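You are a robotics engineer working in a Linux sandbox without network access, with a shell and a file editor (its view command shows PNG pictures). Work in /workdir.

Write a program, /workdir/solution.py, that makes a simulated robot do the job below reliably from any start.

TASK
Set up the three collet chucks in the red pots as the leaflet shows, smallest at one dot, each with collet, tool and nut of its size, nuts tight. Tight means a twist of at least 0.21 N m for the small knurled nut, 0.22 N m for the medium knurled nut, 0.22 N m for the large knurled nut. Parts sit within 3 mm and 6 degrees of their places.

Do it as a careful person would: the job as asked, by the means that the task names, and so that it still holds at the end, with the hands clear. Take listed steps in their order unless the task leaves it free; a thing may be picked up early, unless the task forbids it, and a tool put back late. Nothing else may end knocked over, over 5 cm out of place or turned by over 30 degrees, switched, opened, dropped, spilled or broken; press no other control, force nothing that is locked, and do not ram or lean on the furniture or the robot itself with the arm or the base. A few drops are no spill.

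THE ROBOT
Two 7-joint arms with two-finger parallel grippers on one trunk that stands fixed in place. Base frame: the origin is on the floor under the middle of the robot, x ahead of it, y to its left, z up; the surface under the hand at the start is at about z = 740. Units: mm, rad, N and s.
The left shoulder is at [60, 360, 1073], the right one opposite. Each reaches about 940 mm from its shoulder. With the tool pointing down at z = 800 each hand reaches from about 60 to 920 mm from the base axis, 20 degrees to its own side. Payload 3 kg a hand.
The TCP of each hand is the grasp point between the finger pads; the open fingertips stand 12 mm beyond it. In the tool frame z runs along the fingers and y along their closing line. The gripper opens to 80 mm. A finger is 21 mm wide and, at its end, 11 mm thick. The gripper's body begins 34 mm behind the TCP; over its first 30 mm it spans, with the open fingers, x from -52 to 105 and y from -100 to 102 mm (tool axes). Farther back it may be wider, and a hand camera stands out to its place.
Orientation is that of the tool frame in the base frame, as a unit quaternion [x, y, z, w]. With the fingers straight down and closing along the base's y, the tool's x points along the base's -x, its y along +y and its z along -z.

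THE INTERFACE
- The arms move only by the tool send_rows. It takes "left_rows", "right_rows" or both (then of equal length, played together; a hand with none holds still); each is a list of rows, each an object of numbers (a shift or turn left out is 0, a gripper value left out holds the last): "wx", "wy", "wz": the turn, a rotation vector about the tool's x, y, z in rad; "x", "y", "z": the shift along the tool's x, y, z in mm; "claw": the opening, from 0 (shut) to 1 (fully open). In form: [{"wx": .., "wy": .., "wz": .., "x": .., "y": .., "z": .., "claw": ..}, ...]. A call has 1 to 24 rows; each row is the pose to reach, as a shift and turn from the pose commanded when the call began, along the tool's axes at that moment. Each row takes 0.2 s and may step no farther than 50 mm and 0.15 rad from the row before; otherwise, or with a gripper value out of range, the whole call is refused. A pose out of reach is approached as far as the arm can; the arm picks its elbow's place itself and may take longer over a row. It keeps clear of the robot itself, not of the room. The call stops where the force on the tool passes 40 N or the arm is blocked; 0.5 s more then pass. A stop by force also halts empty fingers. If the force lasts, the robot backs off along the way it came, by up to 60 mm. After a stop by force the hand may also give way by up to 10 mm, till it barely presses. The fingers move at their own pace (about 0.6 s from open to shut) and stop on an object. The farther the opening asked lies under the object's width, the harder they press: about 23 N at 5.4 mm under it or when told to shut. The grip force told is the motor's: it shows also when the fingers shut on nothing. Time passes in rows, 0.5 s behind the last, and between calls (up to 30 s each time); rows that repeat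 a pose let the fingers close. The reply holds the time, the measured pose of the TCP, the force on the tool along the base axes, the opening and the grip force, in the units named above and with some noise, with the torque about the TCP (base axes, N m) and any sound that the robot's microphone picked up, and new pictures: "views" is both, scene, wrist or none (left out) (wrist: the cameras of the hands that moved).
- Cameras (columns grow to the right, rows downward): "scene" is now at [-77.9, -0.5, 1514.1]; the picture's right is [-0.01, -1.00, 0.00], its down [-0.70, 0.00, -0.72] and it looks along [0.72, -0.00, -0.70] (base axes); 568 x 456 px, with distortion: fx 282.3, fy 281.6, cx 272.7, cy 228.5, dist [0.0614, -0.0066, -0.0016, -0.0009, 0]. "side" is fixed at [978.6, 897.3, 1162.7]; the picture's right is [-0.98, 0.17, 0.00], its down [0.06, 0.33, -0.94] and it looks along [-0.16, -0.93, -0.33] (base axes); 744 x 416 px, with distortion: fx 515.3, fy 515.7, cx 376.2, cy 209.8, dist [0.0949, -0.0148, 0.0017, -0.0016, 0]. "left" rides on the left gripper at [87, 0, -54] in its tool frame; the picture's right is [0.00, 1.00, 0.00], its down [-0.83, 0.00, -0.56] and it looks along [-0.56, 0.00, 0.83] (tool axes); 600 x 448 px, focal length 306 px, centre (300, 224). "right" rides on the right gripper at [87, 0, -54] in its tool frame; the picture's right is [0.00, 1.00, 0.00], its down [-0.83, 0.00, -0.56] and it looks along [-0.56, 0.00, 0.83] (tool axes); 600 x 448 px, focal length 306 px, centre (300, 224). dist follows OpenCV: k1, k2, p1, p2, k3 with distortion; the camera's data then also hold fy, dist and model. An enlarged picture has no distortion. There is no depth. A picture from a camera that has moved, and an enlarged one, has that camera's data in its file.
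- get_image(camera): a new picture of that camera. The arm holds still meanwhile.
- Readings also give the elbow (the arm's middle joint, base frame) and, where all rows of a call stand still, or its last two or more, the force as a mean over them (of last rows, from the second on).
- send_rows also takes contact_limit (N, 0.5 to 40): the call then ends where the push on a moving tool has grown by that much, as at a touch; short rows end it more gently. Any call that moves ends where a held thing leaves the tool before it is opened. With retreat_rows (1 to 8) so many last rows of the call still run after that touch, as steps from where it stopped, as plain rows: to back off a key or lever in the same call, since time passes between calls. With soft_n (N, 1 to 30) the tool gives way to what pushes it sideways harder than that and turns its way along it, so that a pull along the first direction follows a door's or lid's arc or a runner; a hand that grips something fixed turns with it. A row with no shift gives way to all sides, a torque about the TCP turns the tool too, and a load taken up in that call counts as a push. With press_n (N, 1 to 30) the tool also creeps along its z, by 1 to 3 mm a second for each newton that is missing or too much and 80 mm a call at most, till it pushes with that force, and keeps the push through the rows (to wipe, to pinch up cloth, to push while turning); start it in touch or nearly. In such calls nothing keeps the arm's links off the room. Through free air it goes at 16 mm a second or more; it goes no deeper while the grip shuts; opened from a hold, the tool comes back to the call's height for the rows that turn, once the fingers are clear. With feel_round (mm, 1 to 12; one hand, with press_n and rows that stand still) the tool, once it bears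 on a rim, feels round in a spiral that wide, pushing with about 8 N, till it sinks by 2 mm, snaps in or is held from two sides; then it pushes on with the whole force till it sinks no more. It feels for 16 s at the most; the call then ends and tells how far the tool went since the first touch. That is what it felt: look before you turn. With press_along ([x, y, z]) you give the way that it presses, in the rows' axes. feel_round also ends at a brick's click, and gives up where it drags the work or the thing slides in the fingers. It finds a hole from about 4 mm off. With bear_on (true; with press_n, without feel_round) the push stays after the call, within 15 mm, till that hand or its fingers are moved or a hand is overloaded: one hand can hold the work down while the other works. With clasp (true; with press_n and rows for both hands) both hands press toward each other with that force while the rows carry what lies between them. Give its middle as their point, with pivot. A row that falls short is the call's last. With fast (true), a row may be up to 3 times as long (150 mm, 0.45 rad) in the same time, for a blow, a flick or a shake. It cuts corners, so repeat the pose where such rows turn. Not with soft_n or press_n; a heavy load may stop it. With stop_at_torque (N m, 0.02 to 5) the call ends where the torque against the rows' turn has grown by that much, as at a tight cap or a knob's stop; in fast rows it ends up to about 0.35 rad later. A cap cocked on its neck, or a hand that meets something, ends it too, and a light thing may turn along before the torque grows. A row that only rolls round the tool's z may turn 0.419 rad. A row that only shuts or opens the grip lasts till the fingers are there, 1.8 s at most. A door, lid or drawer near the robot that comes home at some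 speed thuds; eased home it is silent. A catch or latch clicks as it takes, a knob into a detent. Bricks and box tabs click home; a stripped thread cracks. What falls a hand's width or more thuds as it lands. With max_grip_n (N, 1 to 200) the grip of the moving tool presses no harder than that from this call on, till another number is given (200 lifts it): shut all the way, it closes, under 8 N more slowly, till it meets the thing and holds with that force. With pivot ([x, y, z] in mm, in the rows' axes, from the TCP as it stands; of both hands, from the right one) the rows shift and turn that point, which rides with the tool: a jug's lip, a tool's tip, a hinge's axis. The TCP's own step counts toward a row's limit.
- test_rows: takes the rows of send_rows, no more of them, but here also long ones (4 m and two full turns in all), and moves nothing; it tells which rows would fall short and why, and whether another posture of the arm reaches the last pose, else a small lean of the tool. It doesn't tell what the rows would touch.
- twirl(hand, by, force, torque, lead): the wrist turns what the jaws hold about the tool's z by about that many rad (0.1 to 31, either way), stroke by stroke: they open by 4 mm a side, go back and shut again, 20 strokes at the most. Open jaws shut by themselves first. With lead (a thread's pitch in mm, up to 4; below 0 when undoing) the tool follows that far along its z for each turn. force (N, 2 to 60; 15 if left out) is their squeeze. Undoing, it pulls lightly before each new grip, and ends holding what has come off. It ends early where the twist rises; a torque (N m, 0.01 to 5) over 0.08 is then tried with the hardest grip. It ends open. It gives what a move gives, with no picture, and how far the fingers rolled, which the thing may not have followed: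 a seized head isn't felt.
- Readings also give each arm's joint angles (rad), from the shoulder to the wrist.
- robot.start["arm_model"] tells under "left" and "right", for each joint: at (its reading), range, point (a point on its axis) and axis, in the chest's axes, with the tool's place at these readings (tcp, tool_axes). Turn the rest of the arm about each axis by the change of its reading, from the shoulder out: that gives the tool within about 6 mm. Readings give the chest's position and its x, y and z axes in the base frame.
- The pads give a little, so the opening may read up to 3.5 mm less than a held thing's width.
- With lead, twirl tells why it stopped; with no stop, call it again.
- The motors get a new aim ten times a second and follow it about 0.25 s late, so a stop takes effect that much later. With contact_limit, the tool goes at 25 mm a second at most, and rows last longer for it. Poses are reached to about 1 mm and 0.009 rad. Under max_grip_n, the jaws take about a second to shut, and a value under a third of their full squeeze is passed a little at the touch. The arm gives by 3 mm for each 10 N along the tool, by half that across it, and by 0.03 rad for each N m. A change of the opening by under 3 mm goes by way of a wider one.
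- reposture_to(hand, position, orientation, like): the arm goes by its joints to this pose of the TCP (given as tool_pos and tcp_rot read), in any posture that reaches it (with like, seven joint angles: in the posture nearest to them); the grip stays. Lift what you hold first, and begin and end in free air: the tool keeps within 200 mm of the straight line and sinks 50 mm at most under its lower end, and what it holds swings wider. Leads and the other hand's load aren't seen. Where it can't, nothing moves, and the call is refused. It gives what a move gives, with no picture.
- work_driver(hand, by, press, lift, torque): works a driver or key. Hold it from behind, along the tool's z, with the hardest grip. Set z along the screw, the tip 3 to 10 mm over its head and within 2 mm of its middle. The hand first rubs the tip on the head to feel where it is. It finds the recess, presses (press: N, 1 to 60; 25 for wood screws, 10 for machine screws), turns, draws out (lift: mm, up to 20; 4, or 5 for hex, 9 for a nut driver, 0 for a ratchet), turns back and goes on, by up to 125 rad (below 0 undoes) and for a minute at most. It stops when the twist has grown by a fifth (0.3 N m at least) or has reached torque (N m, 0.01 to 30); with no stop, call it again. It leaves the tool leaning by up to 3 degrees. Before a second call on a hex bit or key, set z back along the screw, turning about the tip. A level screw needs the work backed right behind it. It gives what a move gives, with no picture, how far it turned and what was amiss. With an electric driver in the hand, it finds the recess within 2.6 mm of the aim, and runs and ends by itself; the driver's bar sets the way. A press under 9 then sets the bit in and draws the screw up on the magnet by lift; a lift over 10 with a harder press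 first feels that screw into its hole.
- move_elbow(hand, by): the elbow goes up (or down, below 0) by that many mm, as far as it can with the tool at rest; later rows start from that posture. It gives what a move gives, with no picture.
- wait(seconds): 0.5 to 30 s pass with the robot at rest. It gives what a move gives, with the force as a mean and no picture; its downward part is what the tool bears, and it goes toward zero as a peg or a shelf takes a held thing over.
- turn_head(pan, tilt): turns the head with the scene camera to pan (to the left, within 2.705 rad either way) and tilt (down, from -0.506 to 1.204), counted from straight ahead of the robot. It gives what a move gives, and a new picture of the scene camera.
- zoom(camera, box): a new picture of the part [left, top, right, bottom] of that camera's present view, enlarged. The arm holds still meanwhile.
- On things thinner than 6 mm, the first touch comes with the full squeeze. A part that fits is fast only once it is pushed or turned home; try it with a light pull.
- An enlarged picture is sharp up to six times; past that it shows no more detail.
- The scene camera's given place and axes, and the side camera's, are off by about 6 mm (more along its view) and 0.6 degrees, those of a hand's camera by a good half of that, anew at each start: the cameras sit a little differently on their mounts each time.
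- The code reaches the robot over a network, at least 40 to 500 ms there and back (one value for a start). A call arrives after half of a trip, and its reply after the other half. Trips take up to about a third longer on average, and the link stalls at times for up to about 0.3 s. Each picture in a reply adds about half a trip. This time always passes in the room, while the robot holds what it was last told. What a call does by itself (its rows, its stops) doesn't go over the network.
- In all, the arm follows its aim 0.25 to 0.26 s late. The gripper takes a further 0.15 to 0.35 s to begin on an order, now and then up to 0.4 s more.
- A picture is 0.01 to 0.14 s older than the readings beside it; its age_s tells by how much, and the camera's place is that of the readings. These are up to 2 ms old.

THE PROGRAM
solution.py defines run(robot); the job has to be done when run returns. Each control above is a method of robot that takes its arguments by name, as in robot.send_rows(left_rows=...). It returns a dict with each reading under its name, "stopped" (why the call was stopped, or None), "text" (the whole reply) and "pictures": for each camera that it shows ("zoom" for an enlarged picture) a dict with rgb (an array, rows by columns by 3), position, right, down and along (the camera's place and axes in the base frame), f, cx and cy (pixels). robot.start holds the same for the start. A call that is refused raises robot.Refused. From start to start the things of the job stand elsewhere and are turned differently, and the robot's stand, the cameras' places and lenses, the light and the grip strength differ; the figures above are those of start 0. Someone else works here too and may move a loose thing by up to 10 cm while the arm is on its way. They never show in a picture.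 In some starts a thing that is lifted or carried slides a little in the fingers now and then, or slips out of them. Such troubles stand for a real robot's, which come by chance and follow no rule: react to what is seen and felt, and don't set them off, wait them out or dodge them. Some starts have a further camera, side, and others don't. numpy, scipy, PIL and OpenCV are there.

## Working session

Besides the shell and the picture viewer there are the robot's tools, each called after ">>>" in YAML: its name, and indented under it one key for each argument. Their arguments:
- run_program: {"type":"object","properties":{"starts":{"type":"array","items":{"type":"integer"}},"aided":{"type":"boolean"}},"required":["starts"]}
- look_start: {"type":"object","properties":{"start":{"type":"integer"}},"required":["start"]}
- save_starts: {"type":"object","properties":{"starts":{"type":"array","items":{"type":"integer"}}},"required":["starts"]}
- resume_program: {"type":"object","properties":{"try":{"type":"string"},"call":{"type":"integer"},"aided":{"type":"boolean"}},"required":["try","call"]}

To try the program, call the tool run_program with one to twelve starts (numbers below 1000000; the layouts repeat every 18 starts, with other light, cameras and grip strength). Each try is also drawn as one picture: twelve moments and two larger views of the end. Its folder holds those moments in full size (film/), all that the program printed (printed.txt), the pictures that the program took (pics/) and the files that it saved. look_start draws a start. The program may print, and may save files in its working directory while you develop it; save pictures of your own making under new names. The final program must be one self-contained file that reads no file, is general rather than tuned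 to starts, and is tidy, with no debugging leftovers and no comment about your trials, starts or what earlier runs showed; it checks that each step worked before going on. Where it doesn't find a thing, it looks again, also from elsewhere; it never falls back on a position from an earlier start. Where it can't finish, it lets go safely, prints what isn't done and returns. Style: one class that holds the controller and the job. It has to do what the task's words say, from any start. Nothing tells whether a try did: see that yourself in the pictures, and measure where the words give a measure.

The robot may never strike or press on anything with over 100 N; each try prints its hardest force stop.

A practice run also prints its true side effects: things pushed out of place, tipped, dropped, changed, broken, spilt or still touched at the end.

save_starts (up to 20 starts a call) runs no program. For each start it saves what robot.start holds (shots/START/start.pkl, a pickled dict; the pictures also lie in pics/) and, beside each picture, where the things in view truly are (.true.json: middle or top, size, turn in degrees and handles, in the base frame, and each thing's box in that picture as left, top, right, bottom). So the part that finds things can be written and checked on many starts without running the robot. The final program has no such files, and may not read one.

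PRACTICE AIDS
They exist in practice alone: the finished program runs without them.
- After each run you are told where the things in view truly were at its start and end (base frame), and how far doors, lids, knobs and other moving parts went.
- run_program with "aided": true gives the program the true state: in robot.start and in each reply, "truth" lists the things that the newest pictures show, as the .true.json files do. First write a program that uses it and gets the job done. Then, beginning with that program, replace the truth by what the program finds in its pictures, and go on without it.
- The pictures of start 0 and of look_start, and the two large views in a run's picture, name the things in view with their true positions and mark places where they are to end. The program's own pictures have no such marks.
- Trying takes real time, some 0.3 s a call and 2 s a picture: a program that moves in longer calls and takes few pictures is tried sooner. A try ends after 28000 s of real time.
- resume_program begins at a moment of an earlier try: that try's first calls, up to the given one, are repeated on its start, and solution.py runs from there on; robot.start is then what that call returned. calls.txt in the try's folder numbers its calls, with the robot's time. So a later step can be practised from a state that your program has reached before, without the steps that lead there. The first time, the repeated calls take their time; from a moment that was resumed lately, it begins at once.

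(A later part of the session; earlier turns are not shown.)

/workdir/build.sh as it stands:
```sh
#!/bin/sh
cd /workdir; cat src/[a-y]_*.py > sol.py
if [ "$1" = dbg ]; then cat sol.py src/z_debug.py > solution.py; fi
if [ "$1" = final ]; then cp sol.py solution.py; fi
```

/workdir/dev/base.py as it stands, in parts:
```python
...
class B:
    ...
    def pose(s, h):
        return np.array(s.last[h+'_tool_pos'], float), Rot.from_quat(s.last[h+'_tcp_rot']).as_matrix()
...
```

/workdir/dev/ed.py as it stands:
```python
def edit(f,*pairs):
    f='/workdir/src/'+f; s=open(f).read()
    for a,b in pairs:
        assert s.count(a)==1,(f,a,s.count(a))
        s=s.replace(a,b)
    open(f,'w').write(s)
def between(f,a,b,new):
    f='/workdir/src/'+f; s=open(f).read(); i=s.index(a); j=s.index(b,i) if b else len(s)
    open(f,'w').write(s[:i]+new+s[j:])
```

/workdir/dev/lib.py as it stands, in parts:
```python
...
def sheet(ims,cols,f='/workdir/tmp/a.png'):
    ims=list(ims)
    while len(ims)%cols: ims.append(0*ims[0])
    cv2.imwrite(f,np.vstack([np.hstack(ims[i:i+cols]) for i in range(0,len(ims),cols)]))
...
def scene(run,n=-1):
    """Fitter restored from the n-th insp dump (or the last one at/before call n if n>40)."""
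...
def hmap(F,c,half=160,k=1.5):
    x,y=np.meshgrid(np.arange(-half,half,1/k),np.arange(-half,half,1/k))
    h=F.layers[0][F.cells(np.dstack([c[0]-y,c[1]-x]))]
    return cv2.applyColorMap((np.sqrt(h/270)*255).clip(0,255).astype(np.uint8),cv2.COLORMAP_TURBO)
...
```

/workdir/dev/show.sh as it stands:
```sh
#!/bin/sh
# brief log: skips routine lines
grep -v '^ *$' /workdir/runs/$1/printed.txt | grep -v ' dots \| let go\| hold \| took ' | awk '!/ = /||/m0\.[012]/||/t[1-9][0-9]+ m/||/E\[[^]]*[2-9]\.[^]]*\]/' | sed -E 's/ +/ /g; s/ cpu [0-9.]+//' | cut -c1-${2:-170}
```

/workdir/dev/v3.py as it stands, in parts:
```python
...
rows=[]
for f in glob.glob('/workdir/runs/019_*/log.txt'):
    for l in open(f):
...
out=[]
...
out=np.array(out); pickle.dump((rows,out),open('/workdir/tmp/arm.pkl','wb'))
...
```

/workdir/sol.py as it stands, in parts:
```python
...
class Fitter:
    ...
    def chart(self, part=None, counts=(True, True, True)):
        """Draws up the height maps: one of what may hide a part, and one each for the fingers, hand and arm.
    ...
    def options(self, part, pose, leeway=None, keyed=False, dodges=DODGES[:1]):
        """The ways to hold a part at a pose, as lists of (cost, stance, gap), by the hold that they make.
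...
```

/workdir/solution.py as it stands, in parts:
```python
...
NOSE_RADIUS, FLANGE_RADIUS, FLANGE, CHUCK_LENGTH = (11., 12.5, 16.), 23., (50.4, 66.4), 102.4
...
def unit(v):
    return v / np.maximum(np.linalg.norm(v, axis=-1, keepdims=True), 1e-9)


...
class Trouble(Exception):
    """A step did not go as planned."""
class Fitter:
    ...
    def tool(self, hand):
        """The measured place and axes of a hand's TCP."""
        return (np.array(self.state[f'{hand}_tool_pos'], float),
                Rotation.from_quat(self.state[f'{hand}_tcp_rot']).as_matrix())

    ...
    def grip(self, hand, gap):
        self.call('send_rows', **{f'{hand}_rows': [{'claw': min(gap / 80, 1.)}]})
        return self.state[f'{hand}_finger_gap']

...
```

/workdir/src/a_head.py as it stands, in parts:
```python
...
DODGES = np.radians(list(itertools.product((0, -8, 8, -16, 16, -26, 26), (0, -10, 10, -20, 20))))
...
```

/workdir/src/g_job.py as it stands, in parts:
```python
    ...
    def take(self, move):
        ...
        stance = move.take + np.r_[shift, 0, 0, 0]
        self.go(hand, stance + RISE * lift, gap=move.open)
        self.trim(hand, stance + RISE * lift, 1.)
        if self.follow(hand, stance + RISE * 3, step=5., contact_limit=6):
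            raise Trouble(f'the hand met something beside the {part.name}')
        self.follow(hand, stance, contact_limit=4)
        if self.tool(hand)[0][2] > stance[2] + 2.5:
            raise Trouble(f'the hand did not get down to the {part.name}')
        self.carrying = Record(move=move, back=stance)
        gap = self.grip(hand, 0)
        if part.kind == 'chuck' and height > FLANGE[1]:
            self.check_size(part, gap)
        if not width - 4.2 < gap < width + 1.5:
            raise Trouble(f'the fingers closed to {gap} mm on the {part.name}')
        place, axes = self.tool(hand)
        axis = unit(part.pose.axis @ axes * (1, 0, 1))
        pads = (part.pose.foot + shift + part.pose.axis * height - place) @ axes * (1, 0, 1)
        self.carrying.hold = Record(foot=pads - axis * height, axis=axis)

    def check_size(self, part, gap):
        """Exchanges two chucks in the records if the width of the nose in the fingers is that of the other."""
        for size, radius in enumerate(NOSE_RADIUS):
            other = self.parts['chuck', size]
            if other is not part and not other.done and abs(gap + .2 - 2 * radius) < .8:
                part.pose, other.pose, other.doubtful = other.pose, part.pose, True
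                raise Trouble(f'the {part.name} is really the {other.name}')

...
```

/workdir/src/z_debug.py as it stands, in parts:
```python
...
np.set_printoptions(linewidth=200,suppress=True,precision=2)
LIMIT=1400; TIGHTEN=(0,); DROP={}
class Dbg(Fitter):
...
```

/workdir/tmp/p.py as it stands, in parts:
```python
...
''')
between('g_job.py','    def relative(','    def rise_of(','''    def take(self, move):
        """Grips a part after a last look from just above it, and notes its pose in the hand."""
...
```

```bash
cd /workdir/dev && python - <<'E'
from ed import *
edit('g_job.py',("""        self.carrying = Record(move=move, back=stance)
        gap = self.grip(hand, 0)
        if part.kind == 'chuck' and height > FLANGE[1]:
            self.check_size(part, gap)
        if not width - 4.2 < gap < width + 1.5:
            raise Trouble(f'the fingers closed to {gap} mm on the {part.name}')
        place, axes = self.tool(hand)
        axis = unit(part.pose.axis @ axes * (1, 0, 1))
        pads = (part.pose.foot + shift + part.pose.axis * height - place) @ axes * (1, 0, 1)
        self.carrying.hold = Record(foot=pads - axis * height, axis=axis)
""","""        gap = self.grip(hand, 0)
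        place, axes = self.tool(hand)
        axis = unit(part.pose.axis @ axes * (1, 0, 1))
        pads = (part.pose.foot + shift + part.pose.axis * height - place) @ axes * (1, 0, 1)
        self.carrying = Record(move=move, back=stance, hold=Record(foot=pads - axis * height, axis=axis))
        if part.kind == 'chuck' and height > FLANGE[1]:
            self.check_size(part, gap)
        if not width - 4.2 < gap < width + 1.5:
            raise Trouble(f'the fingers closed to {gap} mm on the {part.name}')
"""))
edit('z_debug.py',("LIMIT=1400; TIGHTEN=(0,)","LIMIT=2400; TIGHTEN=(0,1,2)"))
E
cd .. && ./build.sh dbg && python -c "import ast;ast.parse(open('solution.py').read())"
```

```text
(no output)
```

>>> run_program:
  starts: [8,13,17,4,12,0]
  aided: true

```text
start 8: the program ran to its end; ended at 1551 s after 795 calls; force stops 0; side effects: none; picture: runs/025_start8/film.png
truly, at the start (base frame, mm): small collet chuck middle [519.0, 305.0, 791.0], turned -154.0 degrees; small gold collet middle [486.0, -34.0, 754.0], turned -167.0 degrees; black twist drill middle [660.0, -186.0, 778.0], turned -90.0 degrees; medium collet chuck middle [667.0, 194.0, 791.0], turned -56.0 degrees; medium gold collet middle [545.0, -282.0, 756.0], turned 139.0 degrees; silver edge finder middle [660.0, -74.0, 780.0], turned -50.0 degrees; large collet chuck middle [418.0, 233.0, 791.0], turned 94.0 degrees; large gold collet middle [570.0, -17.0, 752.0], turned -15.0 degrees; grey spot drill middle [660.0, -130.0, 781.0], turned -10.0 degrees; small knurled nut middle [428.0, -227.0, 751.0], turned 161.0 degrees; medium knurled nut middle [430.0, -22.0, 751.0], turned -114.0 degrees; large knurled nut middle [448.0, -92.0, 751.0], turned -153.0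 degrees; leaflet middle [874.0, 67.0, 873.0], turned -101.0 degrees
truly, at the end (base frame, mm): small collet chuck middle [570.0, 240.0, 805.0], turned -91.0 degrees; small gold collet middle [570.0, 240.0, 852.0], turned -170.0 degrees; black twist drill middle [570.0, 240.0, 871.0], turned -148.0 degrees; medium collet chuck middle [570.0, 150.0, 805.0], turned -89.0 degrees; medium gold collet middle [569.0, 150.0, 850.0], turned 143.0 degrees; silver edge finder middle [569.0, 150.0, 869.0], turned -44.0 degrees; large collet chuck middle [570.0, 60.0, 805.0], turned 90.0 degrees; large gold collet middle [570.0, 60.0, 849.0], turned -22.0 degrees; grey spot drill middle [570.0, 60.0, 868.0], turned -9.0 degrees; small knurled nut middle [570.0, 240.0, 859.0], turned 137.0 degrees; medium knurled nut middle [570.0, 150.0, 859.0], turned -125.0 degrees; large knurled nut middle [570.0, 60.0, 859.0], turned -169.0 degrees
edium nut phi 13.0
[773 1458s]    twirl None [569.5, 59.6, 878.5] [0.9, 1.0, -0.2] 63.6 : 13.317 strokes: 5
[774 1521s]    twirl None [569.6, 60.0, 875.9] [0.3, -0.4, 1.1] 63.6 : 13.317 strokes: 6
[782 1534s]   wring True 2 strokes
[793 1545s]  = large nut [570.  60. 859.] t1 m0.44 E[-0.3  0.1  0.3] tt0
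[793 1545s] TIGHT large nut phi 16.0
All three chucks are set up.
                                                                                                                                                                                                                                                                                                                                                                                                                                                                                                                                                                                                                                                                                                                                                                                                                                                                                                                                                                                                                                                                                                                                                                                                                                                                                                                                                                                                                                                                                                                                                                                                                                                                                                                                                                                                                                                                                                                                                                                                                                                                                                                                                                                    
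END 795 1550.8 ++++++++++++

start 13: the program ran to its end; ended at 1702 s after 796 calls; force stops 0; side effects: none; picture: runs/025_start13/film.png
truly, at the start (base frame, mm): small collet chuck middle [601.0, 251.0, 791.0], turned -48.0 degrees; small gold collet middle [682.0, -206.0, 754.0], turned 26.0 degrees; black twist drill middle [760.0, -236.0, 778.0], turned -90.0 degrees; medium collet chuck middle [839.0, 274.0, 762.0], turned -110.0 degrees; medium gold collet middle [581.0, -187.0, 756.0], turned 66.0 degrees; silver edge finder middle [760.0, -124.0, 780.0], turned -50.0 degrees; large collet chuck middle [522.0, 218.0, 791.0], turned 54.0 degrees; large gold collet middle [731.0, -59.0, 757.0], turned -161.0 degrees; grey spot drill middle [760.0, -180.0, 781.0], turned -10.0 degrees; small knurled nut middle [600.0, -305.0, 751.0], turned 109.0 degrees; medium knurled nut middle [575.0, -131.0, 751.0], turned 159.0 degrees; large knurled nut middle [514.0, -199.0, 751.0], turned -112.0 degrees
truly, at the end (base frame, mm): small collet chuck middle [670.0, 190.0, 805.0], turned -91.0 degrees; small gold collet middle [670.0, 190.0, 852.0], turned 82.0 degrees; black twist drill middle [670.0, 190.0, 871.0], turned -142.0 degrees; medium collet chuck middle [670.0, 100.0, 805.0], turned -91.0 degrees; medium gold collet middle [670.0, 100.0, 850.0], turned 65.0 degrees; silver edge finder middle [670.0, 100.0, 869.0], turned -34.0 degrees; large collet chuck middle [670.0, 10.0, 805.0], turned 90.0 degrees; large gold collet middle [670.0, 10.0, 849.0], turned -160.0 degrees; grey spot drill middle [670.0, 10.0, 868.0], turned -9.0 degrees; small knurled nut middle [670.0, 190.0, 859.0], turned 49.0 degrees; medium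 knurled nut middle [670.0, 100.0, 859.0], turned 144.0 degrees; large knurled nut middle [670.0, 10.0, 859.0], turned -128.0 degrees
medium nut phi 14.0
[773 1592s]    twirl None [670.0, 9.7, 878.0] [-0.1, 0.8, -0.2] 63.4 : 13.317 strokes: 5
[774 1662s]    twirl None [670.3, 9.8, 875.7] [0.2, 0.3, -0.3] 63.5 : 13.317 strokes: 6
[782 1676s]   wring True 2 strokes
[794 1694s]  = large nut [670.  10. 859.] t1 m0.44 E[-0.1 -0.2 -0.2] tt0
[794 1694s] TIGHT large nut phi 16.0
All three chucks are set up.
                                                                                                                                                                                                                                                                                                                                                                                                                                                                                                                                                                                                                                                                                                                                                                                                                                                                                                                                                                                                                                                                                                                                                                                                                                                                                                                                                                                                                                                                                                                                                                                                                                                                                                                                                                                                                                                                                                                                                                       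                                                                                                                                                                                                             
END 796 1701.5 ++++++++++++

start 17: the program ran to its end; ended at 1881 s after 895 calls; force stops 0; side effects: none; picture: runs/025_start17/film.png
truly, at the start (base frame, mm): small collet chuck middle [359.0, 119.0, 791.0], turned -119.0 degrees; small gold collet middle [558.0, -230.0, 754.0], turned -54.0 degrees; black twist drill middle [610.0, -286.0, 778.0], turned -90.0 degrees; medium collet chuck middle [634.0, 183.0, 762.0], turned 137.0 degrees; medium gold collet middle [444.0, -312.0, 756.0], turned -11.0 degrees; silver edge finder middle [610.0, -174.0, 780.0], turned -50.0 degrees; large collet chuck middle [363.0, 416.0, 762.0], turned -173.0 degrees; large gold collet middle [350.0, -27.0, 757.0], turned -157.0 degrees; grey spot drill middle [610.0, -230.0, 781.0], turned -10.0 degrees; small knurled nut middle [420.0, -416.0, 751.0], turned 1.0 degrees; medium knurled nut middle [432.0, -141.0, 751.0], turned 168.0 degrees; large knurled nut middle [376.0, -235.0, 751.0], turned -66.0 degrees; leaflet middle [773.0, -42.0, 873.0], turned -79.0 degrees
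truly, at the end (base frame, mm): small collet chuck middle [520.0, 140.0, 805.0], turned -91.0 degrees; small gold collet middle [520.0, 140.0, 852.0], turned -53.0 degrees; black twist drill middle [520.0, 140.0, 871.0], turned -75.0 degrees; medium collet chuck middle [520.0, 50.0, 805.0], turned -91.0 degrees; medium gold collet middle [520.0, 50.0, 850.0], turned -12.0 degrees; silver edge finder middle [520.0, 50.0, 869.0], turned -50.0 degrees; large collet chuck middle [520.0, -40.0, 805.0], turned -91.0 degrees; large gold collet middle [520.0, -40.0, 849.0], turned -159.0 degrees; grey spot drill middle [520.0, -40.0, 868.0], turned -11.0 degrees; small knurled nut middle [520.0, 140.0, 859.0], turned -4.0 degrees; medium knurled nut middle [520.0, 50.0, 859.0], turned 148.0 degrees; large knurled nut middle [520.0, -40.0, 859.0], turned -82.0 degrees
ium nut phi 19.0
[873 1789s]    twirl None [519.8, -40.2, 877.5] [0.1, 0.7, 0.3] 63.5 : 13.317 strokes: 6
[874 1844s]    twirl None [520.1, -40.3, 874.8] [-1.3, -0.1, 0.1] 63.5 : 13.317 strokes: 6
[882 1859s]   wring True 2 strokes
[893 1874s]  = large nut [520. -40. 859.] t0 m0.42 E[ 0.2 -0.1  0.3] tt0
[893 1874s] TIGHT large nut phi 14.0
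All three chucks are set up.
                                                                                                                                                                                                                                                                                                                                                                                                                                                                                                                                                                                                                                                                                                                                                                                                                                                                                                                                                                                                                                                                                                                                                                                                                                                                                                                                                                                                                                                                                                                                                                                                                                                                                                                                                                                                                                                                                                                                                                                                                                                                                                                                                                                    
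END 895 1880.5 ++++++++++++

start 4: the program ran to its end; ended at 1693 s after 749 calls; force stops 0; side effects: none; picture: runs/025_start4/film.png
truly, at the start (base frame, mm): small collet chuck middle [629.0, 294.0, 791.0], turned 173.0 degrees; small gold collet middle [701.0, -322.0, 754.0], turned 36.0 degrees; black twist drill middle [660.0, -386.0, 778.0], turned -90.0 degrees; medium collet chuck middle [656.0, 139.0, 791.0], turned 143.0 degrees; medium gold collet middle [584.0, -379.0, 756.0], turned -18.0 degrees; silver edge finder middle [660.0, -274.0, 780.0], turned -50.0 degrees; large collet chuck middle [402.0, 81.0, 791.0], turned -126.0 degrees; large gold collet middle [662.0, -169.0, 757.0], turned -19.0 degrees; grey spot drill middle [660.0, -330.0, 781.0], turned -10.0 degrees; small knurled nut middle [487.0, -450.0, 751.0], turned -173.0 degrees; medium knurled nut middle [412.0, -208.0, 751.0], turned -145.0 degrees; large knurled nut middle [431.0, -352.0, 751.0], turned -159.0 degrees; leaflet middle [815.0, -53.0, 873.0], turned -89.0 degrees
truly, at the end (base frame, mm): small collet chuck middle [570.0, 40.0, 805.0], turned 89.0 degrees; small gold collet middle [570.0, 40.0, 852.0], turned 36.0 degrees; black twist drill middle [570.0, 40.0, 871.0], turned -90.0 degrees; medium collet chuck middle [570.0, -50.0, 805.0], turned 91.0 degrees; medium gold collet middle [570.0, -50.0, 850.0], turned 13.0 degrees; silver edge finder middle [570.0, -51.0, 869.0], turned -44.0 degrees; large collet chuck middle [569.0, -140.0, 805.0], turned -89.0 degrees; large gold collet middle [570.0, -140.0, 849.0], turned -32.0 degrees; grey spot drill middle [569.0, -140.0, 868.0], turned -11.0 degrees; small knurled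 nut middle [570.0, 40.0, 859.0], turned 173.0 degrees; medium knurled nut middle [570.0, -50.0, 859.0], turned -159.0 degrees; large knurled nut middle [569.0, -140.0, 859.0], turned -176.0 degrees
34 1590s]    twirl None [570.4, -140.2, 877.0] [-0.6, 0.4, -0.2] 63.3 : 13.317 strokes: 5
[735 1668s]    twirl the twist at the wrist rose to the torque asked for [569.6, -140.2, 876.6] [0.4, 0.8, 0.1] 63.3 : 12.915 strokes: 7 stop
[746 1684s]  = large nut [ 569. -140.  859.] t1 m0.45 E[0.5 0.1 0.1] tt0
[746 1684s] TIGHT large nut phi 18.0
All three chucks are set up.
                                                                                                                                                                                                                                                                                                                                                                                                                                                                                                                                                                                                                                                                                                                                                                                                                                                                                                                                                                                                                                                                                                                                                                                                                                                                                                                                                                                                                                                                                                                                                                                                                                                                                                                                                                                                                                                                                                      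                                                                                                                                                                                                                                                                              
END 749 1692.9 ++++++++++++

start 12: the program ran to its end; ended at 1508 s after 867 calls; force stops 0; side effects: none; picture: runs/025_start12/film.png
truly, at the start (base frame, mm): small collet chuck middle [655.0, 103.0, 791.0], turned -128.0 degrees; small gold collet middle [468.0, -131.0, 754.0], turned -103.0 degrees; black twist drill middle [660.0, -236.0, 778.0], turned -90.0 degrees; medium collet chuck middle [720.0, 228.0, 791.0], turned 29.0 degrees; medium gold collet middle [600.0, -390.0, 756.0], turned 16.0 degrees; silver edge finder middle [660.0, -124.0, 780.0], turned -50.0 degrees; large collet chuck middle [440.0, 89.0, 791.0], turned -134.0 degrees; large gold collet middle [654.0, -19.0, 757.0], turned -129.0 degrees; grey spot drill middle [660.0, -180.0, 781.0], turned -10.0 degrees; small knurled nut middle [484.0, -293.0, 751.0], turned -136.0 degrees; medium knurled nut middle [495.0, -57.0, 751.0], turned -16.0 degrees; large knurled nut middle [402.0, -83.0, 751.0], turned -88.0 degrees
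truly, at the end (base frame, mm): small collet chuck middle [570.0, 190.0, 805.0], turned -90.0 degrees; small gold collet middle [570.0, 190.0, 852.0], turned -87.0 degrees; black twist drill middle [570.0, 190.0, 871.0], turned 165.0 degrees; medium collet chuck middle [570.0, 100.0, 805.0], turned 90.0 degrees; medium gold collet middle [569.0, 100.0, 850.0], turned 14.0 degrees; silver edge finder middle [569.0, 99.0, 869.0], turned -98.0 degrees; large collet chuck middle [570.0, 10.0, 805.0], turned -90.0 degrees; large gold collet middle [569.0, 10.0, 849.0], turned -133.0 degrees; grey spot drill middle [569.0, 9.0, 868.0], turned -14.0 degrees; small knurled nut middle [570.0, 190.0, 859.0], turned -14.0 degrees; medium knurled nut middle [570.0, 100.0, 859.0], turned -30.0 degrees; large knurled nut middle [570.0, 10.0, 859.0], turned -105.0 degrees
dium nut phi 14.0
[844 1408s]    twirl None [569.2, 9.7, 878.2] [0.8, -0.2, 0.4] 63.7 : 13.317 strokes: 5
[845 1475s]    twirl None [569.9, 10.7, 878.1] [-0.1, -0.7, -0.5] 62.7 : 13.317 strokes: 6
[853 1487s]   wring True 2 strokes
[864 1499s]  = large nut [569.  10. 859.] t1 m0.40 E[-0.6  0.   0.4] tt0
[864 1499s] TIGHT large nut phi 17.0
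All three chucks are set up.
                                                                                                                                                                                                                                                                                                                                                                                                                                                                                                                                                                                                                                                                                                                                                                                                                                                                                                                                                                                                                                                                                                                                                                                                                                                                                                                                                                                                                                                                                                                                                                                                                                                                                                                                                                                                                                                                                                                                                                                                                                                                                                                                                                                    
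END 867 1507.6 ++++++++++++

start 0: the program ran to its end; ended at 1814 s after 823 calls; force stops 0; side effects: none; picture: runs/025_start0/film.png
truly, at the start (base frame, mm): small collet chuck middle [740.0, -300.0, 800.0], turned 115.0 degrees; small gold collet middle [798.0, 188.0, 754.0], turned -131.0 degrees; black twist drill middle [640.0, 286.0, 778.0], turned 90.0 degrees; medium collet chuck middle [552.0, -154.0, 791.0], turned -34.0 degrees; medium gold collet middle [591.0, 242.0, 756.0], turned 40.0 degrees; silver edge finder middle [640.0, 174.0, 780.0], turned 130.0 degrees; large collet chuck middle [825.0, -300.0, 800.0], turned 130.0 degrees; large gold collet middle [616.0, 99.0, 757.0], turned -123.0 degrees; grey spot drill middle [640.0, 230.0, 781.0], turned 170.0 degrees; small knurled nut middle [837.0, 355.0, 751.0], turned -103.0 degrees; medium knurled nut middle [857.0, 189.0, 751.0], turned -148.0 degrees; large knurled nut middle [852.0, 270.0, 751.0], turned 125.0 degrees; leaflet middle [368.0, -147.0, 873.0], turned 96.0 degrees
truly, at the end (base frame, mm): small collet chuck middle [730.0, -140.0, 805.0], turned 89.0 degrees; small gold collet middle [730.0, -140.0, 852.0], turned 148.0 degrees; black twist drill middle [730.0, -140.0, 871.0], turned 148.0 degrees; medium collet chuck middle [730.0, -50.0, 805.0], turned 89.0 degrees; medium gold collet middle [730.0, -50.0, 850.0], turned 26.0 degrees; silver edge finder middle [730.0, -50.0, 869.0], turned 129.0 degrees; large collet chuck middle [730.0, 40.0, 805.0], turned 89.0 degrees; large gold collet middle [730.0, 40.0, 849.0], turned -124.0 degrees; grey spot drill middle [730.0, 40.0, 868.0], turned 35.0 degrees; small knurled nut middle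 [730.0, -140.0, 859.0], turned -121.0 degrees; medium knurled nut middle [730.0, -50.0, 859.0], turned -151.0 degrees; large knurled nut middle [730.0, 40.0, 859.0], turned 147.0 degrees
dium nut phi 18.0
[771 1588s]    twirl None [730.2, 40.1, 878.6] [-0.1, -0.3, 0.6] 63.6 : 13.317 strokes: 6
[772 1643s]    twirl None [730.1, 39.9, 876.7] [1.2, -0.2, 0.4] 63.3 : 13.317 strokes: 6
[808 1790s]   wring True 9 strokes
[820 1805s]  = large nut [730.  40. 859.] t1 m0.36 E[ 0.2 -0.   0.4] tt0
[820 1805s] TIGHT large nut phi 22.0
All three chucks are set up.
                                                                                                                                                                                                                                                                                                                                                                                                                                                                                                                                                                                                                                                                                                                                                                                                                                                                                                                                                                                                                                                                                                                                                                                                                                                                                                                                                                                                                                                                                                                                                                                                                                                                                                                                                                                                                                                                                                                 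                                                                                                                                                                                                                                                                   
END 823 1814.3 ++++++++++++
```

```bash
cd /workdir && cp -r src tmp/src_025; for s in 8 13 17 4 12 0; do echo "=== $s"; dev/show.sh 025_start$s 150 | grep -v 'PLAN.*cost [0-3]\.\|spots\| insp \|twirl None'; done
```

```text
=== 8
[58 90s] SHORT right [600.85 131.99 910.62 2.62 0. 0. ] [ 3.05 1.31 4.18 -0. -0. 0. ] [0.33, 0.838, 0.574, 1.346, -0.469, 1.098, -1.644]
[279 396s] = large collet [570. -17. 752.] t82 m0.56 E[ 0.1 -0.1 0.3] tt82
[351 502s] PLAN large collet right (1, -100, None) [572.34 -8.46 756.66 1.51 -0.31 0. ] [ 455.57 -338.33 756.57 2.09 -0.32 0. ] 38 42 cost 14.8
[382 551s] = large collet [ 460. -346. 752.] t82 m0.53 E[ 0.4 -0.5 0. ] tt82
[384 557s] PLAN large collet left (0, 65, None) [ 453.79 -330.68 757.42 -1.15 -0.29 -0. ] [568.42 57.06 870.66 -1.83 1.13 0. ] 42 42 cost 5.8
[727 1234s] wring True 9 strokes
[738 1245s] TIGHT small nut phi 23.0
[753 1382s] wring True 2 strokes
[765 1397s] TIGHT medium nut phi 13.0
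[782 1534s] wring True 2 strokes
[793 1545s] TIGHT large nut phi 16.0
All three chucks are set up.
END 795 1550.8 ++++++++++++
=== 13
[137 239s] = medium chuck [839. 274. 762.] t74 m0.38 E[0.1 0.2 0.2] tt74
[173 296s] PLAN medium chuck left (1, -75, None) [843.08 268.46 767.27 -0.77 -0.02 0.27] [ 497.99 -131.98 767.39 -1.05 -0.01 0. ] 63 62 cost 13.8
[186 326s] SHORT left [ 498.16 -132.28 884.18 -1.05 -0.01 0. ] [ 1.54 -0.32 -4.18 0. 0. 0. ] [0.902, 0.564, -0.066, 1.784, 0.051, 0.787, -0.234]
[204 352s] = medium chuck [ 494. -126. 762.] t75 m0.38 E[-0.5 0.7 0.2] tt74
[244 423s] PLAN medium chuck right (0, 45, None) [ 510.95 -155.67 774.08 2.11 -0.51 0. ] [667.76 99.81 848.3 3.14 0.79 0. ] 41 41 cost 6.6
[343 605s] PLAN small collet right (0, 20, None) [ 681.01 -205.26 769.05 2.62 0.35 0. ] [669.65 189.15 870.42 3.67 0.35 0. ] 33 33 cost 4.4
[638 1091s] SHORT right [652.91 179.48 972.5 3.67 0.3 0. ] [-0.41 -5.98 -0.1 -1.46 -0.28 0.01] [0.738, 1.136, -0.002, 0.52, -0.016, 1.492, -1.463]
[724 1349s] wring True 2 strokes
[736 1366s] TIGHT small nut phi 14.0
[754 1512s] wring True 2 strokes
[765 1528s] TIGHT medium nut phi 14.0
[782 1676s] wring True 2 strokes
[794 1694s] TIGHT large nut phi 16.0
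All three chucks are set up.
END 796 1701.5 ++++++++++++
=== 17
[81 140s] SHORT left [489.39 66.98 910.62 -0.52 0. 0. ] [-4.99 3.72 -3.52 0.01 0.01 -0. ] [-0.155, 0.216, 0.745, 2.335, -0.236, 0.67, 0.246]
[135 223s] = medium chuck [634. 183. 762.] t74 m0.35 E[-0.2 0.1 0.2] tt74
[135 223s] = large chuck [363. 415. 762.] t74 m0.37 E[-0.1 -0.7 0.2] tt74
[180 304s] PLAN medium chuck left (1, 105, None) [635.06 177.93 766.91 1.69 0.53 0.13] [ 362. -103.65 766.94 -1.57 0.53 0. ] 58 62 cost 14.5
[213 360s] = medium chuck [ 363. -109. 762.] t74 m0.38 E[-0.3 -0.3 0.2] tt74
[214 360s] TEST left hand would fall short: row 4, 5 (row 4: joint 4 at its end (1 is at the shoulder); short by 167
[215 360s] TEST left hand would fall short: row 4, 5 (row 4: joint 4 at its end (1 is at the shoulder); short by 167
[216 360s] TEST left hand would fall short: row 4, 5 (row 4: joint 4 at its end (1 is at the shoulder); short by 167
[217 360s] TEST left hand would fall short: row 4, 5 (row 4: joint 4 at its end (1 is at the shoulder); short by 167
[218 360s] PLAN large chuck left (0, -25, None) [349.44 447.71 773.36 1.96 0.86 0. ] [520.7 -39.06 848.95 -2.09 -0.44 0. ] 48 48 cost 6.2
[230 383s] REPLAN large chuck left (0, -20, None) [349. 446.1 863.4 1.97 0.86 -0.01] [520.79 -39.47 849.05 -2.36 -0.35 -0. ] 48 48 cost 4.1
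[260 441s] PLAN medium chuck right (0, -45, None) [363.48 -75.11 774.08 1.55 0.51 0. ] [521.19 47.7 848.3 2.09 -0.79 0. ] 41 33 cost 7.4
[431 702s] SHORT right [479.78 49.52 981.34 3.14 0. 0. ] [-0.38 4.58 0.66 -0.01 -0. -0. ] [-1.702, -0.281, 2.445, 2.019, 0.229, 0.915, -2.513]
[609 957s] = large tool [521. -41. 868.] t0 m0.41 E[ 2.1 -0.5 0. ] tt0
[794 1422s] wring True 9 strokes
[806 1439s] TIGHT small nut phi 19.0
[851 1698s] wring True 9 strokes
[862 1711s] TIGHT medium nut phi 19.0
[882 1859s] wring True 2 strokes
[893 1874s] TIGHT large nut phi 14.0
All three chucks are set up.
END 895 1880.5 ++++++++++++
=== 4
no way was found to grip the small collet; trying again
[355 640s] PLAN small collet right (1, 0, None) [ 700.61 -322.07 771.33 0. -0. 0. ] [438. 2. 763.75 -0. -0. 0. ] 25 33 cost 9.5
[694 1348s] wring True 2 strokes
[706 1366s] TIGHT small nut phi 13.0
[714 1507s] twirl the twist at the wrist rose to the torque asked for [569.5, -50.4, 876.0] [0.3, -0.5, -0.4] 50.9 : 12.758 strokes: 7 stop
[725 1523s] TIGHT medium nut phi 15.0
[735 1668s] twirl the twist at the wrist rose to the torque asked for [569.6, -140.2, 876.6] [0.4, 0.8, 0.1] 63.3 : 12.915 strokes: 7 stop
[746 1684s] TIGHT large nut phi 18.0
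All three chucks are set up.
END 749 1692.9 ++++++++++++
=== 12
[184 243s] send_rows stopped in row 9 (left hand): the held thing left the tool; the commanded pose is now the measured o [721.1, 226.6, 898.3] [-0.4,
the left hand did not get through: stopped in row 9 (left hand): the held thing left the tool; the commanded pose is now the measured one; trying agai
[484 637s] send_rows stopped in row 10 (right hand): the held thing left the tool; the commanded pose is now the measured [595.3, 34.0, 937.7] [-0.2, 
the right hand did not get through: stopped in row 10 (right hand): the held thing left the tool; the commanded pose is now the measured one; trying a
[564 750s] = medium tool [679. -31. 750.] t90 m0.29 E[-0.2 12.8 5.3] tt90
[598 796s] PLAN medium tool left (0, 95, None) [667.01 -19.31 753.49 -0.79 0.08 0. ] [ 425.52 -196.36 753.54 0.52 0.09 0. ] 18 26 cost 11.6
the hand met something beside the medium tool; trying again
[619 824s] = medium tool [679. -44. 745.] t90 m0.51 E[-0.3 0.6 -0.1] tt90
[622 837s] PLAN medium tool right (0, 70, None) [691.47 -57.28 755.15 2.35 -0.35 0. ] [566.82 99.61 887.11 3.14 1.22 0. ] 18 26 cost 10.4
[798 1189s] wring True 2 strokes
[810 1203s] TIGHT small nut phi 14.0
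[827 1339s] wring True 2 strokes
[838 1351s] TIGHT medium nut phi 14.0
[853 1487s] wring True 2 strokes
[864 1499s] TIGHT large nut phi 17.0
All three chucks are set up.
END 867 1507.6 ++++++++++++
=== 0
[282 426s] PLAN small collet left (0, 20, None) [796.92 187.21 769.05 -2.36 0.35 0. ] [ 728.4 -139.17 870.71 -3.67 0.35 0. ] 33 33 cost 4.4
[317 481s] PLAN medium collet left (0, 5, None) [590.31 241.9 773.24 -3.14 0.09 0. ] [729.31 -50.28 869.92 -3.4 0.09 -0. ] 37 37 cost 4.4
[425 633s] SHORT left [ 729.25 -139.6 937.3 -0.79 -0.43 0. ] [-0.25 2.3 4.3 -0.01 -0. 0. ] [0.674, 0.866, -0.058, 1.234, 0.18, 0.616, -0.269]
[546 812s] PLAN small nut left (0, -20, None) [835.95 355.84 764.75 -0.79 -0.35 0. ] [ 728.58 -138.94 878.25 -0.79 -0.35 0. ] 44 44 cost 4.1
[584 874s] PLAN medium nut left (0, -20, None) [856.39 189.42 764.75 -0.26 -0.35 -0. ] [728.48 -50.36 878.25 0. -0.35 0. ] 50 50 cost 4.2
[695 1229s] wring True 9 strokes
[707 1244s] TIGHT small nut phi 17.0
[750 1499s] wring True 9 strokes
[762 1515s] TIGHT medium nut phi 18.0
[808 1790s] wring True 9 strokes
[820 1805s] TIGHT large nut phi 22.0
All three chucks are set up.
END 823 1814.3 ++++++++++++
```

View /workdir/runs/025_start17/film.png

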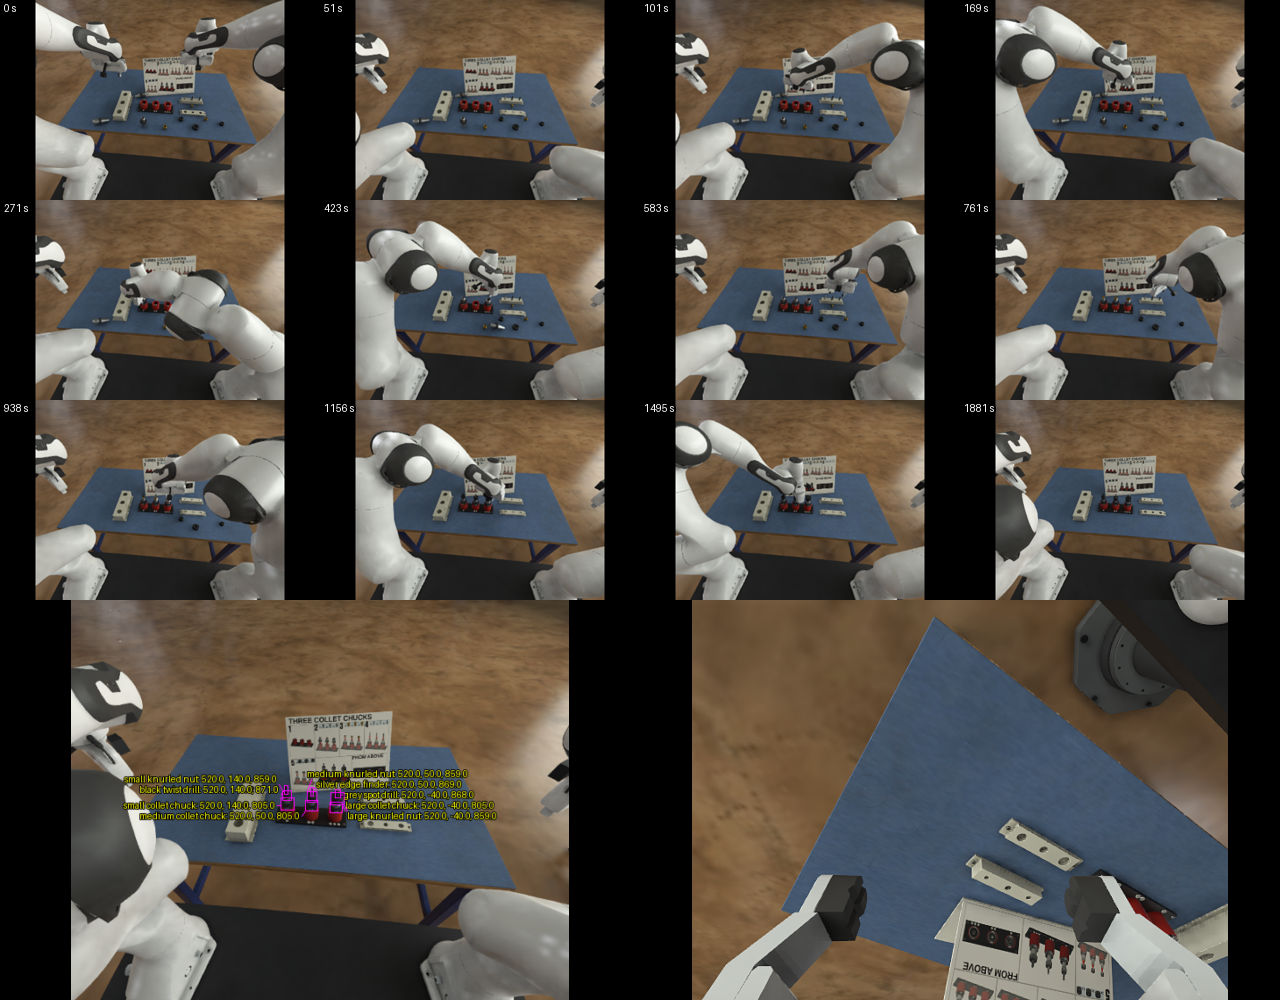

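```bash
cd /workdir && awk '$1>=630 && $1<=650' runs/025_start13/log.txt | sed -E 's/ +/ /g' | cut -c1-230; grep -A6 '^\[62[0-9]\|^\[63' runs/025_start13/printed.txt | sed -E 's/ +/ /g' | cut -c1-200 | head -20; echo; grep -B3 -A8 'no way' runs/025_start4/printed.txt | sed -E 's/ +/ /g' | cut -c1-200; grep -c move_elbow runs/025_*/log.txt
```

```text
630 1079 send_rows right 3 [670.4 189.2 921.2 1.05 -0.44 0. ] [-1.1, -0.1, -1.0] 44.1 0.0 [0.733, 0.853, -0.017, 1.302, 0.276, 0.585, -0.52] [279.3, -164.3, 1217.4] 
632 1082 send_rows right 5 [652.4 172.2 981. 0.78 -0.25 0. ] [0.1, 0.2, -0.3] 80.0 0.0 [0.855, 0.763, -0.182, 1.251, 0.178, 0.888, -0.141] [253.4, -160.9, 1247.2] 
633 1083 send_rows right 1 [653.5 172.4 980.1 0.79 -0.25 0. ] [0.9, 0.4, -0.4] 80.0 0.0 [0.853, 0.766, -0.182, 1.244, 0.18, 0.89, -0.145] [253.2, -162.4, 1244.2] 
637 1090 send_rows right 13 [652.4 173.5 972.1 2.2 0.02 0.01] [-0.3, 0.8, 0.2] 80.0 0.1 [0.738, 1.136, -0.002, 0.522, -0.016, 1.492, -1.466] [297.5, -144.6, 1126.6] 
638 1091 send_rows right 14 [652.5 173.5 972.4 2.2 0.02 0.01] [0.8, 0.0, -0.3] 80.0 0.1 [0.738, 1.136, -0.002, 0.52, -0.016, 1.492, -1.463] [297.5, -144.6, 1126.6] 
639 1094 send_rows right 13 [651.6 180.9 972.6 3.66 0.31 -0. ] [-0.2, 0.8, 0.8] 80.0 0.0 [0.632, 0.766, 0.168, 1.279, -0.244, 0.815, -2.786] [279.8, -183.9, 1243.0] 
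642 1101 send_rows right 15 [ 491. -197.3 972.8 2.02 0.14 0. ] [0.1, -0.1, 0.2] 80.0 0.1 [0.527, -0.119, -0.131, 2.487, -0.218, 0.778, -1.463] [105.6, -345.5, 1395.7] 
643 1105 send_rows right 16 [ 348.1 -518. 1080.6 0.59 -0. -0. ] [1.2, 0.2, 0.9] 80.0 0.1 [-0.066, -0.773, -0.389, 2.69, -0.288, 1.194, -0.84] [-108.4, -379.3, 1352.2] 
644 1107 move_elbow right 0 [ 348.5 -517.6 1080.6 0.6 -0. -0. ] [-0.6, 0.3, 0.2] 80.0 0.1 [-0.215, -0.738, -0.257, 2.695, -0.187, 1.171, -0.93] [-96.8, -349.6, 1358.4] 
646 1112 send_rows left 13 [432.2 281.4 834.3 -0.57 0. 0.01] [0.2, -0.7, -0.7] 79.8 0.0 [0.014, 0.058, 0.183, 2.786, -0.063, 0.297, -0.316] [156.4, 343.1, 1382.7] 
647 1116 send_rows left 13 [ 574.7 -129.8 807.8 -0.53 -0. -0. ] [-1.1, -0.7, 0.1] 79.8 0.0 [0.578, 0.85, 0.223, 1.508, -0.232, 0.805, 0.361] [294.2, 186.6, 1218.9] 
648 1118 send_rows left 1 [ 575. -131. 805.2 -0.53 0. -0.01] [-0.3, 1.2, 0.5] 79.8 0.0 [0.576, 0.862, 0.227, 1.494, -0.229, 0.813, 0.356] [295.0, 184.7, 1217.5] 
[622 1066s] hold [671. 190. 935.] t0 m0.00 E[-0.3 -0. 0.3] tt0 | seen [671. 190. 935.] t0 m0.60 E[-0.2 -0.2 0.1] tt0
[628 1076s] let go [670.5 189.1 878.7 1.05 -0.44 0. ]
[638 1091s] SHORT right [652.91 179.48 972.5 3.67 0.3 0. ] [-0.41 -5.98 -0.1 -1.46 -0.28 0.01] [0.738, 1.136, -0.002, 0.52, -0.016, 1.492, -1.463]
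[641 1096s] = small nut [671. 190. 865.] t0 m0.43 E[-0.2 0.1 0.1] tt0
[645 1107s] PLAN medium nut left (0, 0, None) [ 575.15 -130.58 764.95 -0.52 -0. 0. ] [670.32 99.56 878.45 -0.52 -0. 0. ] 50 50 cost 0.5 cpu 0.6
[654 1127s] took 33.0 43.9 N
[659 1135s] hold [671. 100. 935.] t1 m0.00 E[ 0.5 -0.3 -0.1] tt1 | seen [671. 99. 935.] t1 m0.36 E[ 0.8 -0.5 -0.1] tt1
[665 1145s] let go [670.8 100.1 878.8 -0.52 0. -0. ]
[677 1163s] = medium nut [670. 100. 865.] t0 m0.41 E[0.4 0.3 0.3] tt0

[275 499s] = large collet [ 662. -169. 757.] t0 m0.54 E[-0.5 0.1 0. ] tt0
[275 499s] = medium collet [ 584. -379. 756.] t0 m0.47 E[-0.1 0.1 -0.2] tt0
[275 499s] = small collet [ 701. -322. 754.] t0 m0.42 E[-0.4 -0.4 -0.2] tt0
no way was found to grip the small collet; trying again
[287 525s] = small collet [ 701. -322. 754.] t0 m0.51 E[-0.4 -0.1 -0.2] tt0
[288 525s] PLAN medium collet right (0, 5, None) [ 584.21 -378.89 773.24 -0. 0.09 0. ] [570.24 -49.91 869.15 0.52 0.09 0. ] 37 37 cost 1.4 cpu 0.5
[296 541s] took 19.6 36.4 N
[301 550s] hold [569. -49. 894.] t0 m0.00 E[ 0.2 0.3 -0.2] tt0 | seen [569. -49. 893.] t0 m0.56 E[ 0.4 0.2 -0.6] tt0
[307 562s] let go [569.9 -50.5 868.7 0.52 0.09 0. ]
[320 582s] = medium collet [569. -50. 851.] t0 m0.51 E[-0.5 -0.2 0.6] tt0
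[321 582s] PLAN large collet right (0, 5, None) [ 661.79 -168.81 775.74 0.26 0.09 0. ] [ 570.33 -139.94 869.54 0. 0.09 0. ] 34 42 cost 2.2 cpu 0.4
[330 602s] took 25.1 36.5 N
runs/025_start0/log.txt:9
runs/025_start12/log.txt:12
runs/025_start13/log.txt:13
runs/025_start17/log.txt:46
runs/025_start4/log.txt:5
runs/025_start8/log.txt:8
```

```bash
cd /workdir/dev && export OMP_NUM_THREADS=1 OPENBLAS_NUM_THREADS=1 && sed -i "s/runs\/019_\*/runs\/'+sys.argv[1]+'/; /^import matplotlib/,\$d" v3.py && cat >> v3.py <<'E'
for k in np.argsort(-abs(out[:,1]))[:12]: print(rows[k][0],rows[k][1],rows[k][2],out[k,1].round())
E
timeout 250 python v3.py '025_*'
```

```text
2998
swivel [-38.79 -25.67 -11.36   2.48  14.7   24.47  61.96]
span [217.68 280.69 390.43 538.14 649.5  680.73 719.86]
dwx [-27.93 -17.14  -5.63   1.18   8.91  18.92  41.07]
dwy [-60.3  -24.24 -12.23   1.59  14.21  34.77  47.49]
dwz [-10.95  -5.22  -0.94  -0.02   0.78   3.37   5.75]
q3 [-2.85 -2.67 -0.61 -0.01  0.42  0.75  1.36]
dspan [-19.35  -5.56  -0.82   0.62   3.22  10.18  22.81] droll [-0.56 -0.42 -0.16  0.04  0.19  0.36  0.71]
right [ 353.2 -522.1 1081.4    0.6    0.     0. ] [-2.54  1.14  2.27  2.61 -0.77  1.51 -0.4 ] 62.0
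right [ 350.7 -522.6 1077.7    0.6    0.    -0. ] [-2.56  1.14  2.27  2.62 -0.77  1.5  -0.41] 62.0
left [ 348.7  517.9 1081.7   -0.6   -0.     0. ] [ 0.37 -0.97 -0.73  2.65 -0.6   1.36 -0.55] 46.0
left [ 350.2   519.1  1079.8    -0.59    0.     -0.01] [ 0.31 -0.92 -0.7   2.65 -0.55  1.32 -0.6 ] 41.0
right [ 350.7  -522.   1079.5     0.61   -0.     -0.  ] [ 0.31 -0.92 -0.7   2.65 -0.55  1.31 -0.62] 41.0
right [516.9  -41.2  926.2    2.39   0.     0.  ] [-0.61  0.74  1.32  2.12 -0.88  1.01 -1.2 ] 41.0
left [693.4  -50.4  883.8   -3.41  -0.     0.  ] [ 0.08  1.05  0.81  1.2  -0.74  1.19 -2.52] 39.0
right [542.7  175.1  982.7    1.05   0.01   0.  ] [-1.67 -0.86  2.2   1.35  0.69  1.29 -0.55] -39.0
right [555.4   29.8  951.6   -0.53  -0.     0.  ] [-1.52 -0.72  2.02  1.84  0.75  1.07  0.74] -37.0
right [ 553.8    30.2  1001.     -0.52    0.     -0.  ] [-1.48 -0.67  1.94  1.8   0.68  1.16  0.77] -36.0
right [ 347.9 -523.2 1082.5    0.6   -0.     0. ] [ 0.2  -0.86 -0.61  2.66 -0.47  1.28 -0.68] 35.0
right [ 595.9  -221.9   886.3     0.26   -0.      0.  ] [-1.78 -0.67  2.    2.16  0.84  0.86 -0.56] -34.0
```

```bash
cd /workdir/dev && export OMP_NUM_THREADS=1 OPENBLAS_NUM_THREADS=1 && cat > w2.py <<'E'
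from lib import *
ims=[]
for n in (287,354):
    F,d=scene('025_start4',n); p=F.parts['collet',0]
    if not p.pose: p.pose=d['fits'][0]
    print([(s.kind,s.place.round()) for s in F.spots])
    F.chart(p,(False,True,True)); ims.append(hmap(F,p.pose.foot))
    for M in (((2, .8), (6, 2), (12, 8)),((2, .8), (4, 2), (8, 4)),((2, .8), (2, 1), (4, 0))):
        sol.CLOSE=M
        t=F.options(p,p.pose,dodges=DODGES); print(n,M,sum(map(len,t.values())),[ (k,len(v)) for k,v in t.items()])
    sol.CLOSE=((2, .8), (6, 2), (12, 8))
sheet(ims,2)
E
timeout 200 python w2.py; cd ..; grep -A22 '^\[484 ' runs/025_start12/printed.txt | sed -E 's/ +/ /g' | cut -c1-220
```

```text
[('nut', array([ 412., -208.])), ('nut', array([ 488., -452.])), ('nut', array([ 432., -344.])), ('tool', array([ 660., -330.])), ('tool', array([ 660., -386.])), ('tool', array([ 660., -274.]))]
287 ((2, 0.8), (6, 2), (12, 8)) 2 [(('right', 0, 0, None), 1), (('right', 1, 0, None), 1)]
287 ((2, 0.8), (4, 2), (8, 4)) 5 [(('right', 0, 0, None), 1), (('right', 0, 5, None), 1), (('right', 1, 0, None), 1), (('right', 1, 5, None), 1), (('right', 1, -5, None), 1)]
287 ((2, 0.8), (2, 1), (4, 0)) 10 [(('right', 0, -5, None), 2), (('right', 0, 0, None), 1), (('right', 0, 5, None), 1), (('right', 1, -5, None), 3), (('right', 1, 0, None), 1), (('right', 1, 5, None), 2)]
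[('nut', array([ 412., -208.])), ('nut', array([ 488., -452.])), ('nut', array([ 432., -344.])), ('tool', array([ 660., -330.])), ('tool', array([ 660., -386.])), ('tool', array([ 660., -274.]))]
354 ((2, 0.8), (6, 2), (12, 8)) 2 [(('right', 0, 0, None), 1), (('right', 1, 0, None), 1)]
354 ((2, 0.8), (4, 2), (8, 4)) 5 [(('right', 0, 0, None), 1), (('right', 0, 5, None), 1), (('right', 1, 0, None), 1), (('right', 1, 5, None), 1), (('right', 1, -5, None), 1)]
354 ((2, 0.8), (2, 1), (4, 0)) 10 [(('right', 0, -5, None), 2), (('right', 0, 0, None), 1), (('right', 0, 5, None), 1), (('right', 1, -5, None), 3), (('right', 1, 0, None), 1), (('right', 1, 5, None), 2)]
[484 637s] send_rows stopped in row 10 (right hand): the held thing left the tool; the commanded pose is now the measured [595.3, 34.0, 937.7] [-0.2, 1.7, -0.6] 0.1 
the right hand did not get through: stopped in row 10 (right hand): the held thing left the tool; the commanded pose is now the measured one; trying again
[496 652s] insp tool [ 660. -124. 780.] cpu 0.2
[496 652s] spots tool | true [[570.0, 189.0, 871.0], [679.0, -44.0, 745.0], [660.0, -180.0, 781.0]]
[552 732s] spots tool (682,-49)0 (660,-236)-52 (660,-124)-62 (570,100)0 (570,190)0 (570,10)0 | true [[570.0, 189.0, 871.0], [679.0, -44.0, 745.0], [660.0, -180.0, 781.0]]
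[564 750s] insp tool [682. -49. 775.] 1:0.29/16 2:0.28/13 cpu 0.7
[564 750s] = medium tool [679. -31. 750.] t90 m0.29 E[-0.2 12.8 5.3] tt90
[565 750s] PLAN large tool right (0, 0, None) [ 660.16 -180.23 802.25 -0. -0. 0. ] [570.22 9.79 889.25 -0. -0. 0. ] 28 28 cost 0.3 cpu 0.4
[573 760s] took 11.3 32.8 N
[578 766s] hold [570. 11. 922.] t0 m0.00 E[ 0.2 -0.1 0.3] tt1 | seen [571. 11. 923.] t0 m0.72 E[ 0.6 -0.1 0.8] tt1
[583 772s] let go [570.4 10.1 889.5 0.01 -0. 0. ]
[596 787s] = large tool [570. 11. 868.] t0 m0.49 E[0.2 0.6 0. ] tt0
[598 796s] PLAN medium tool left (0, 95, None) [667.01 -19.31 753.49 -0.79 0.08 0. ] [ 425.52 -196.36 753.54 0.52 0.09 0. ] 18 26 cost 11.6 cpu 4.0
the hand met something beside the medium tool; trying again
[619 824s] = medium tool [679. -44. 745.] t90 m0.51 E[-0.3 0.6 -0.1] tt90
[622 837s] PLAN medium tool right (0, 70, None) [691.47 -57.28 755.15 2.35 -0.35 0. ] [566.82 99.61 887.11 3.14 1.22 0. ] 18 26 cost 10.4 cpu 3.9
[631 852s] took 8.7 33.1 N
[636 860s] hold [570. 100. 920.] t0 m0.00 E[-0.4 -0.2 -0.6] tt0 | seen [570. 100. 920.] t0 m0.40 E[-0.4 -0.3 -1. ] tt0
[639 864s] let go [557.8 99.3 886.1 3.14 1.22 -0. ]
[652 882s] = medium tool [569. 99. 869.] t0 m0.45 E[0.3 0.2 0. ] tt0
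[652 882s] spots nut (400,-78)854 (494,-58)846 (484,-294)549 | true [[484.0, -293.0, 751.0], [495.0, -57.0, 751.0], [402.0, -83.0, 751.0]]
[663 896s] insp nut [400. -78. 751.] 2:0.41/80 cpu 0.4
[674 910s] insp nut [494. -58. 751.] 1:0.53/103 cpu 0.4
```

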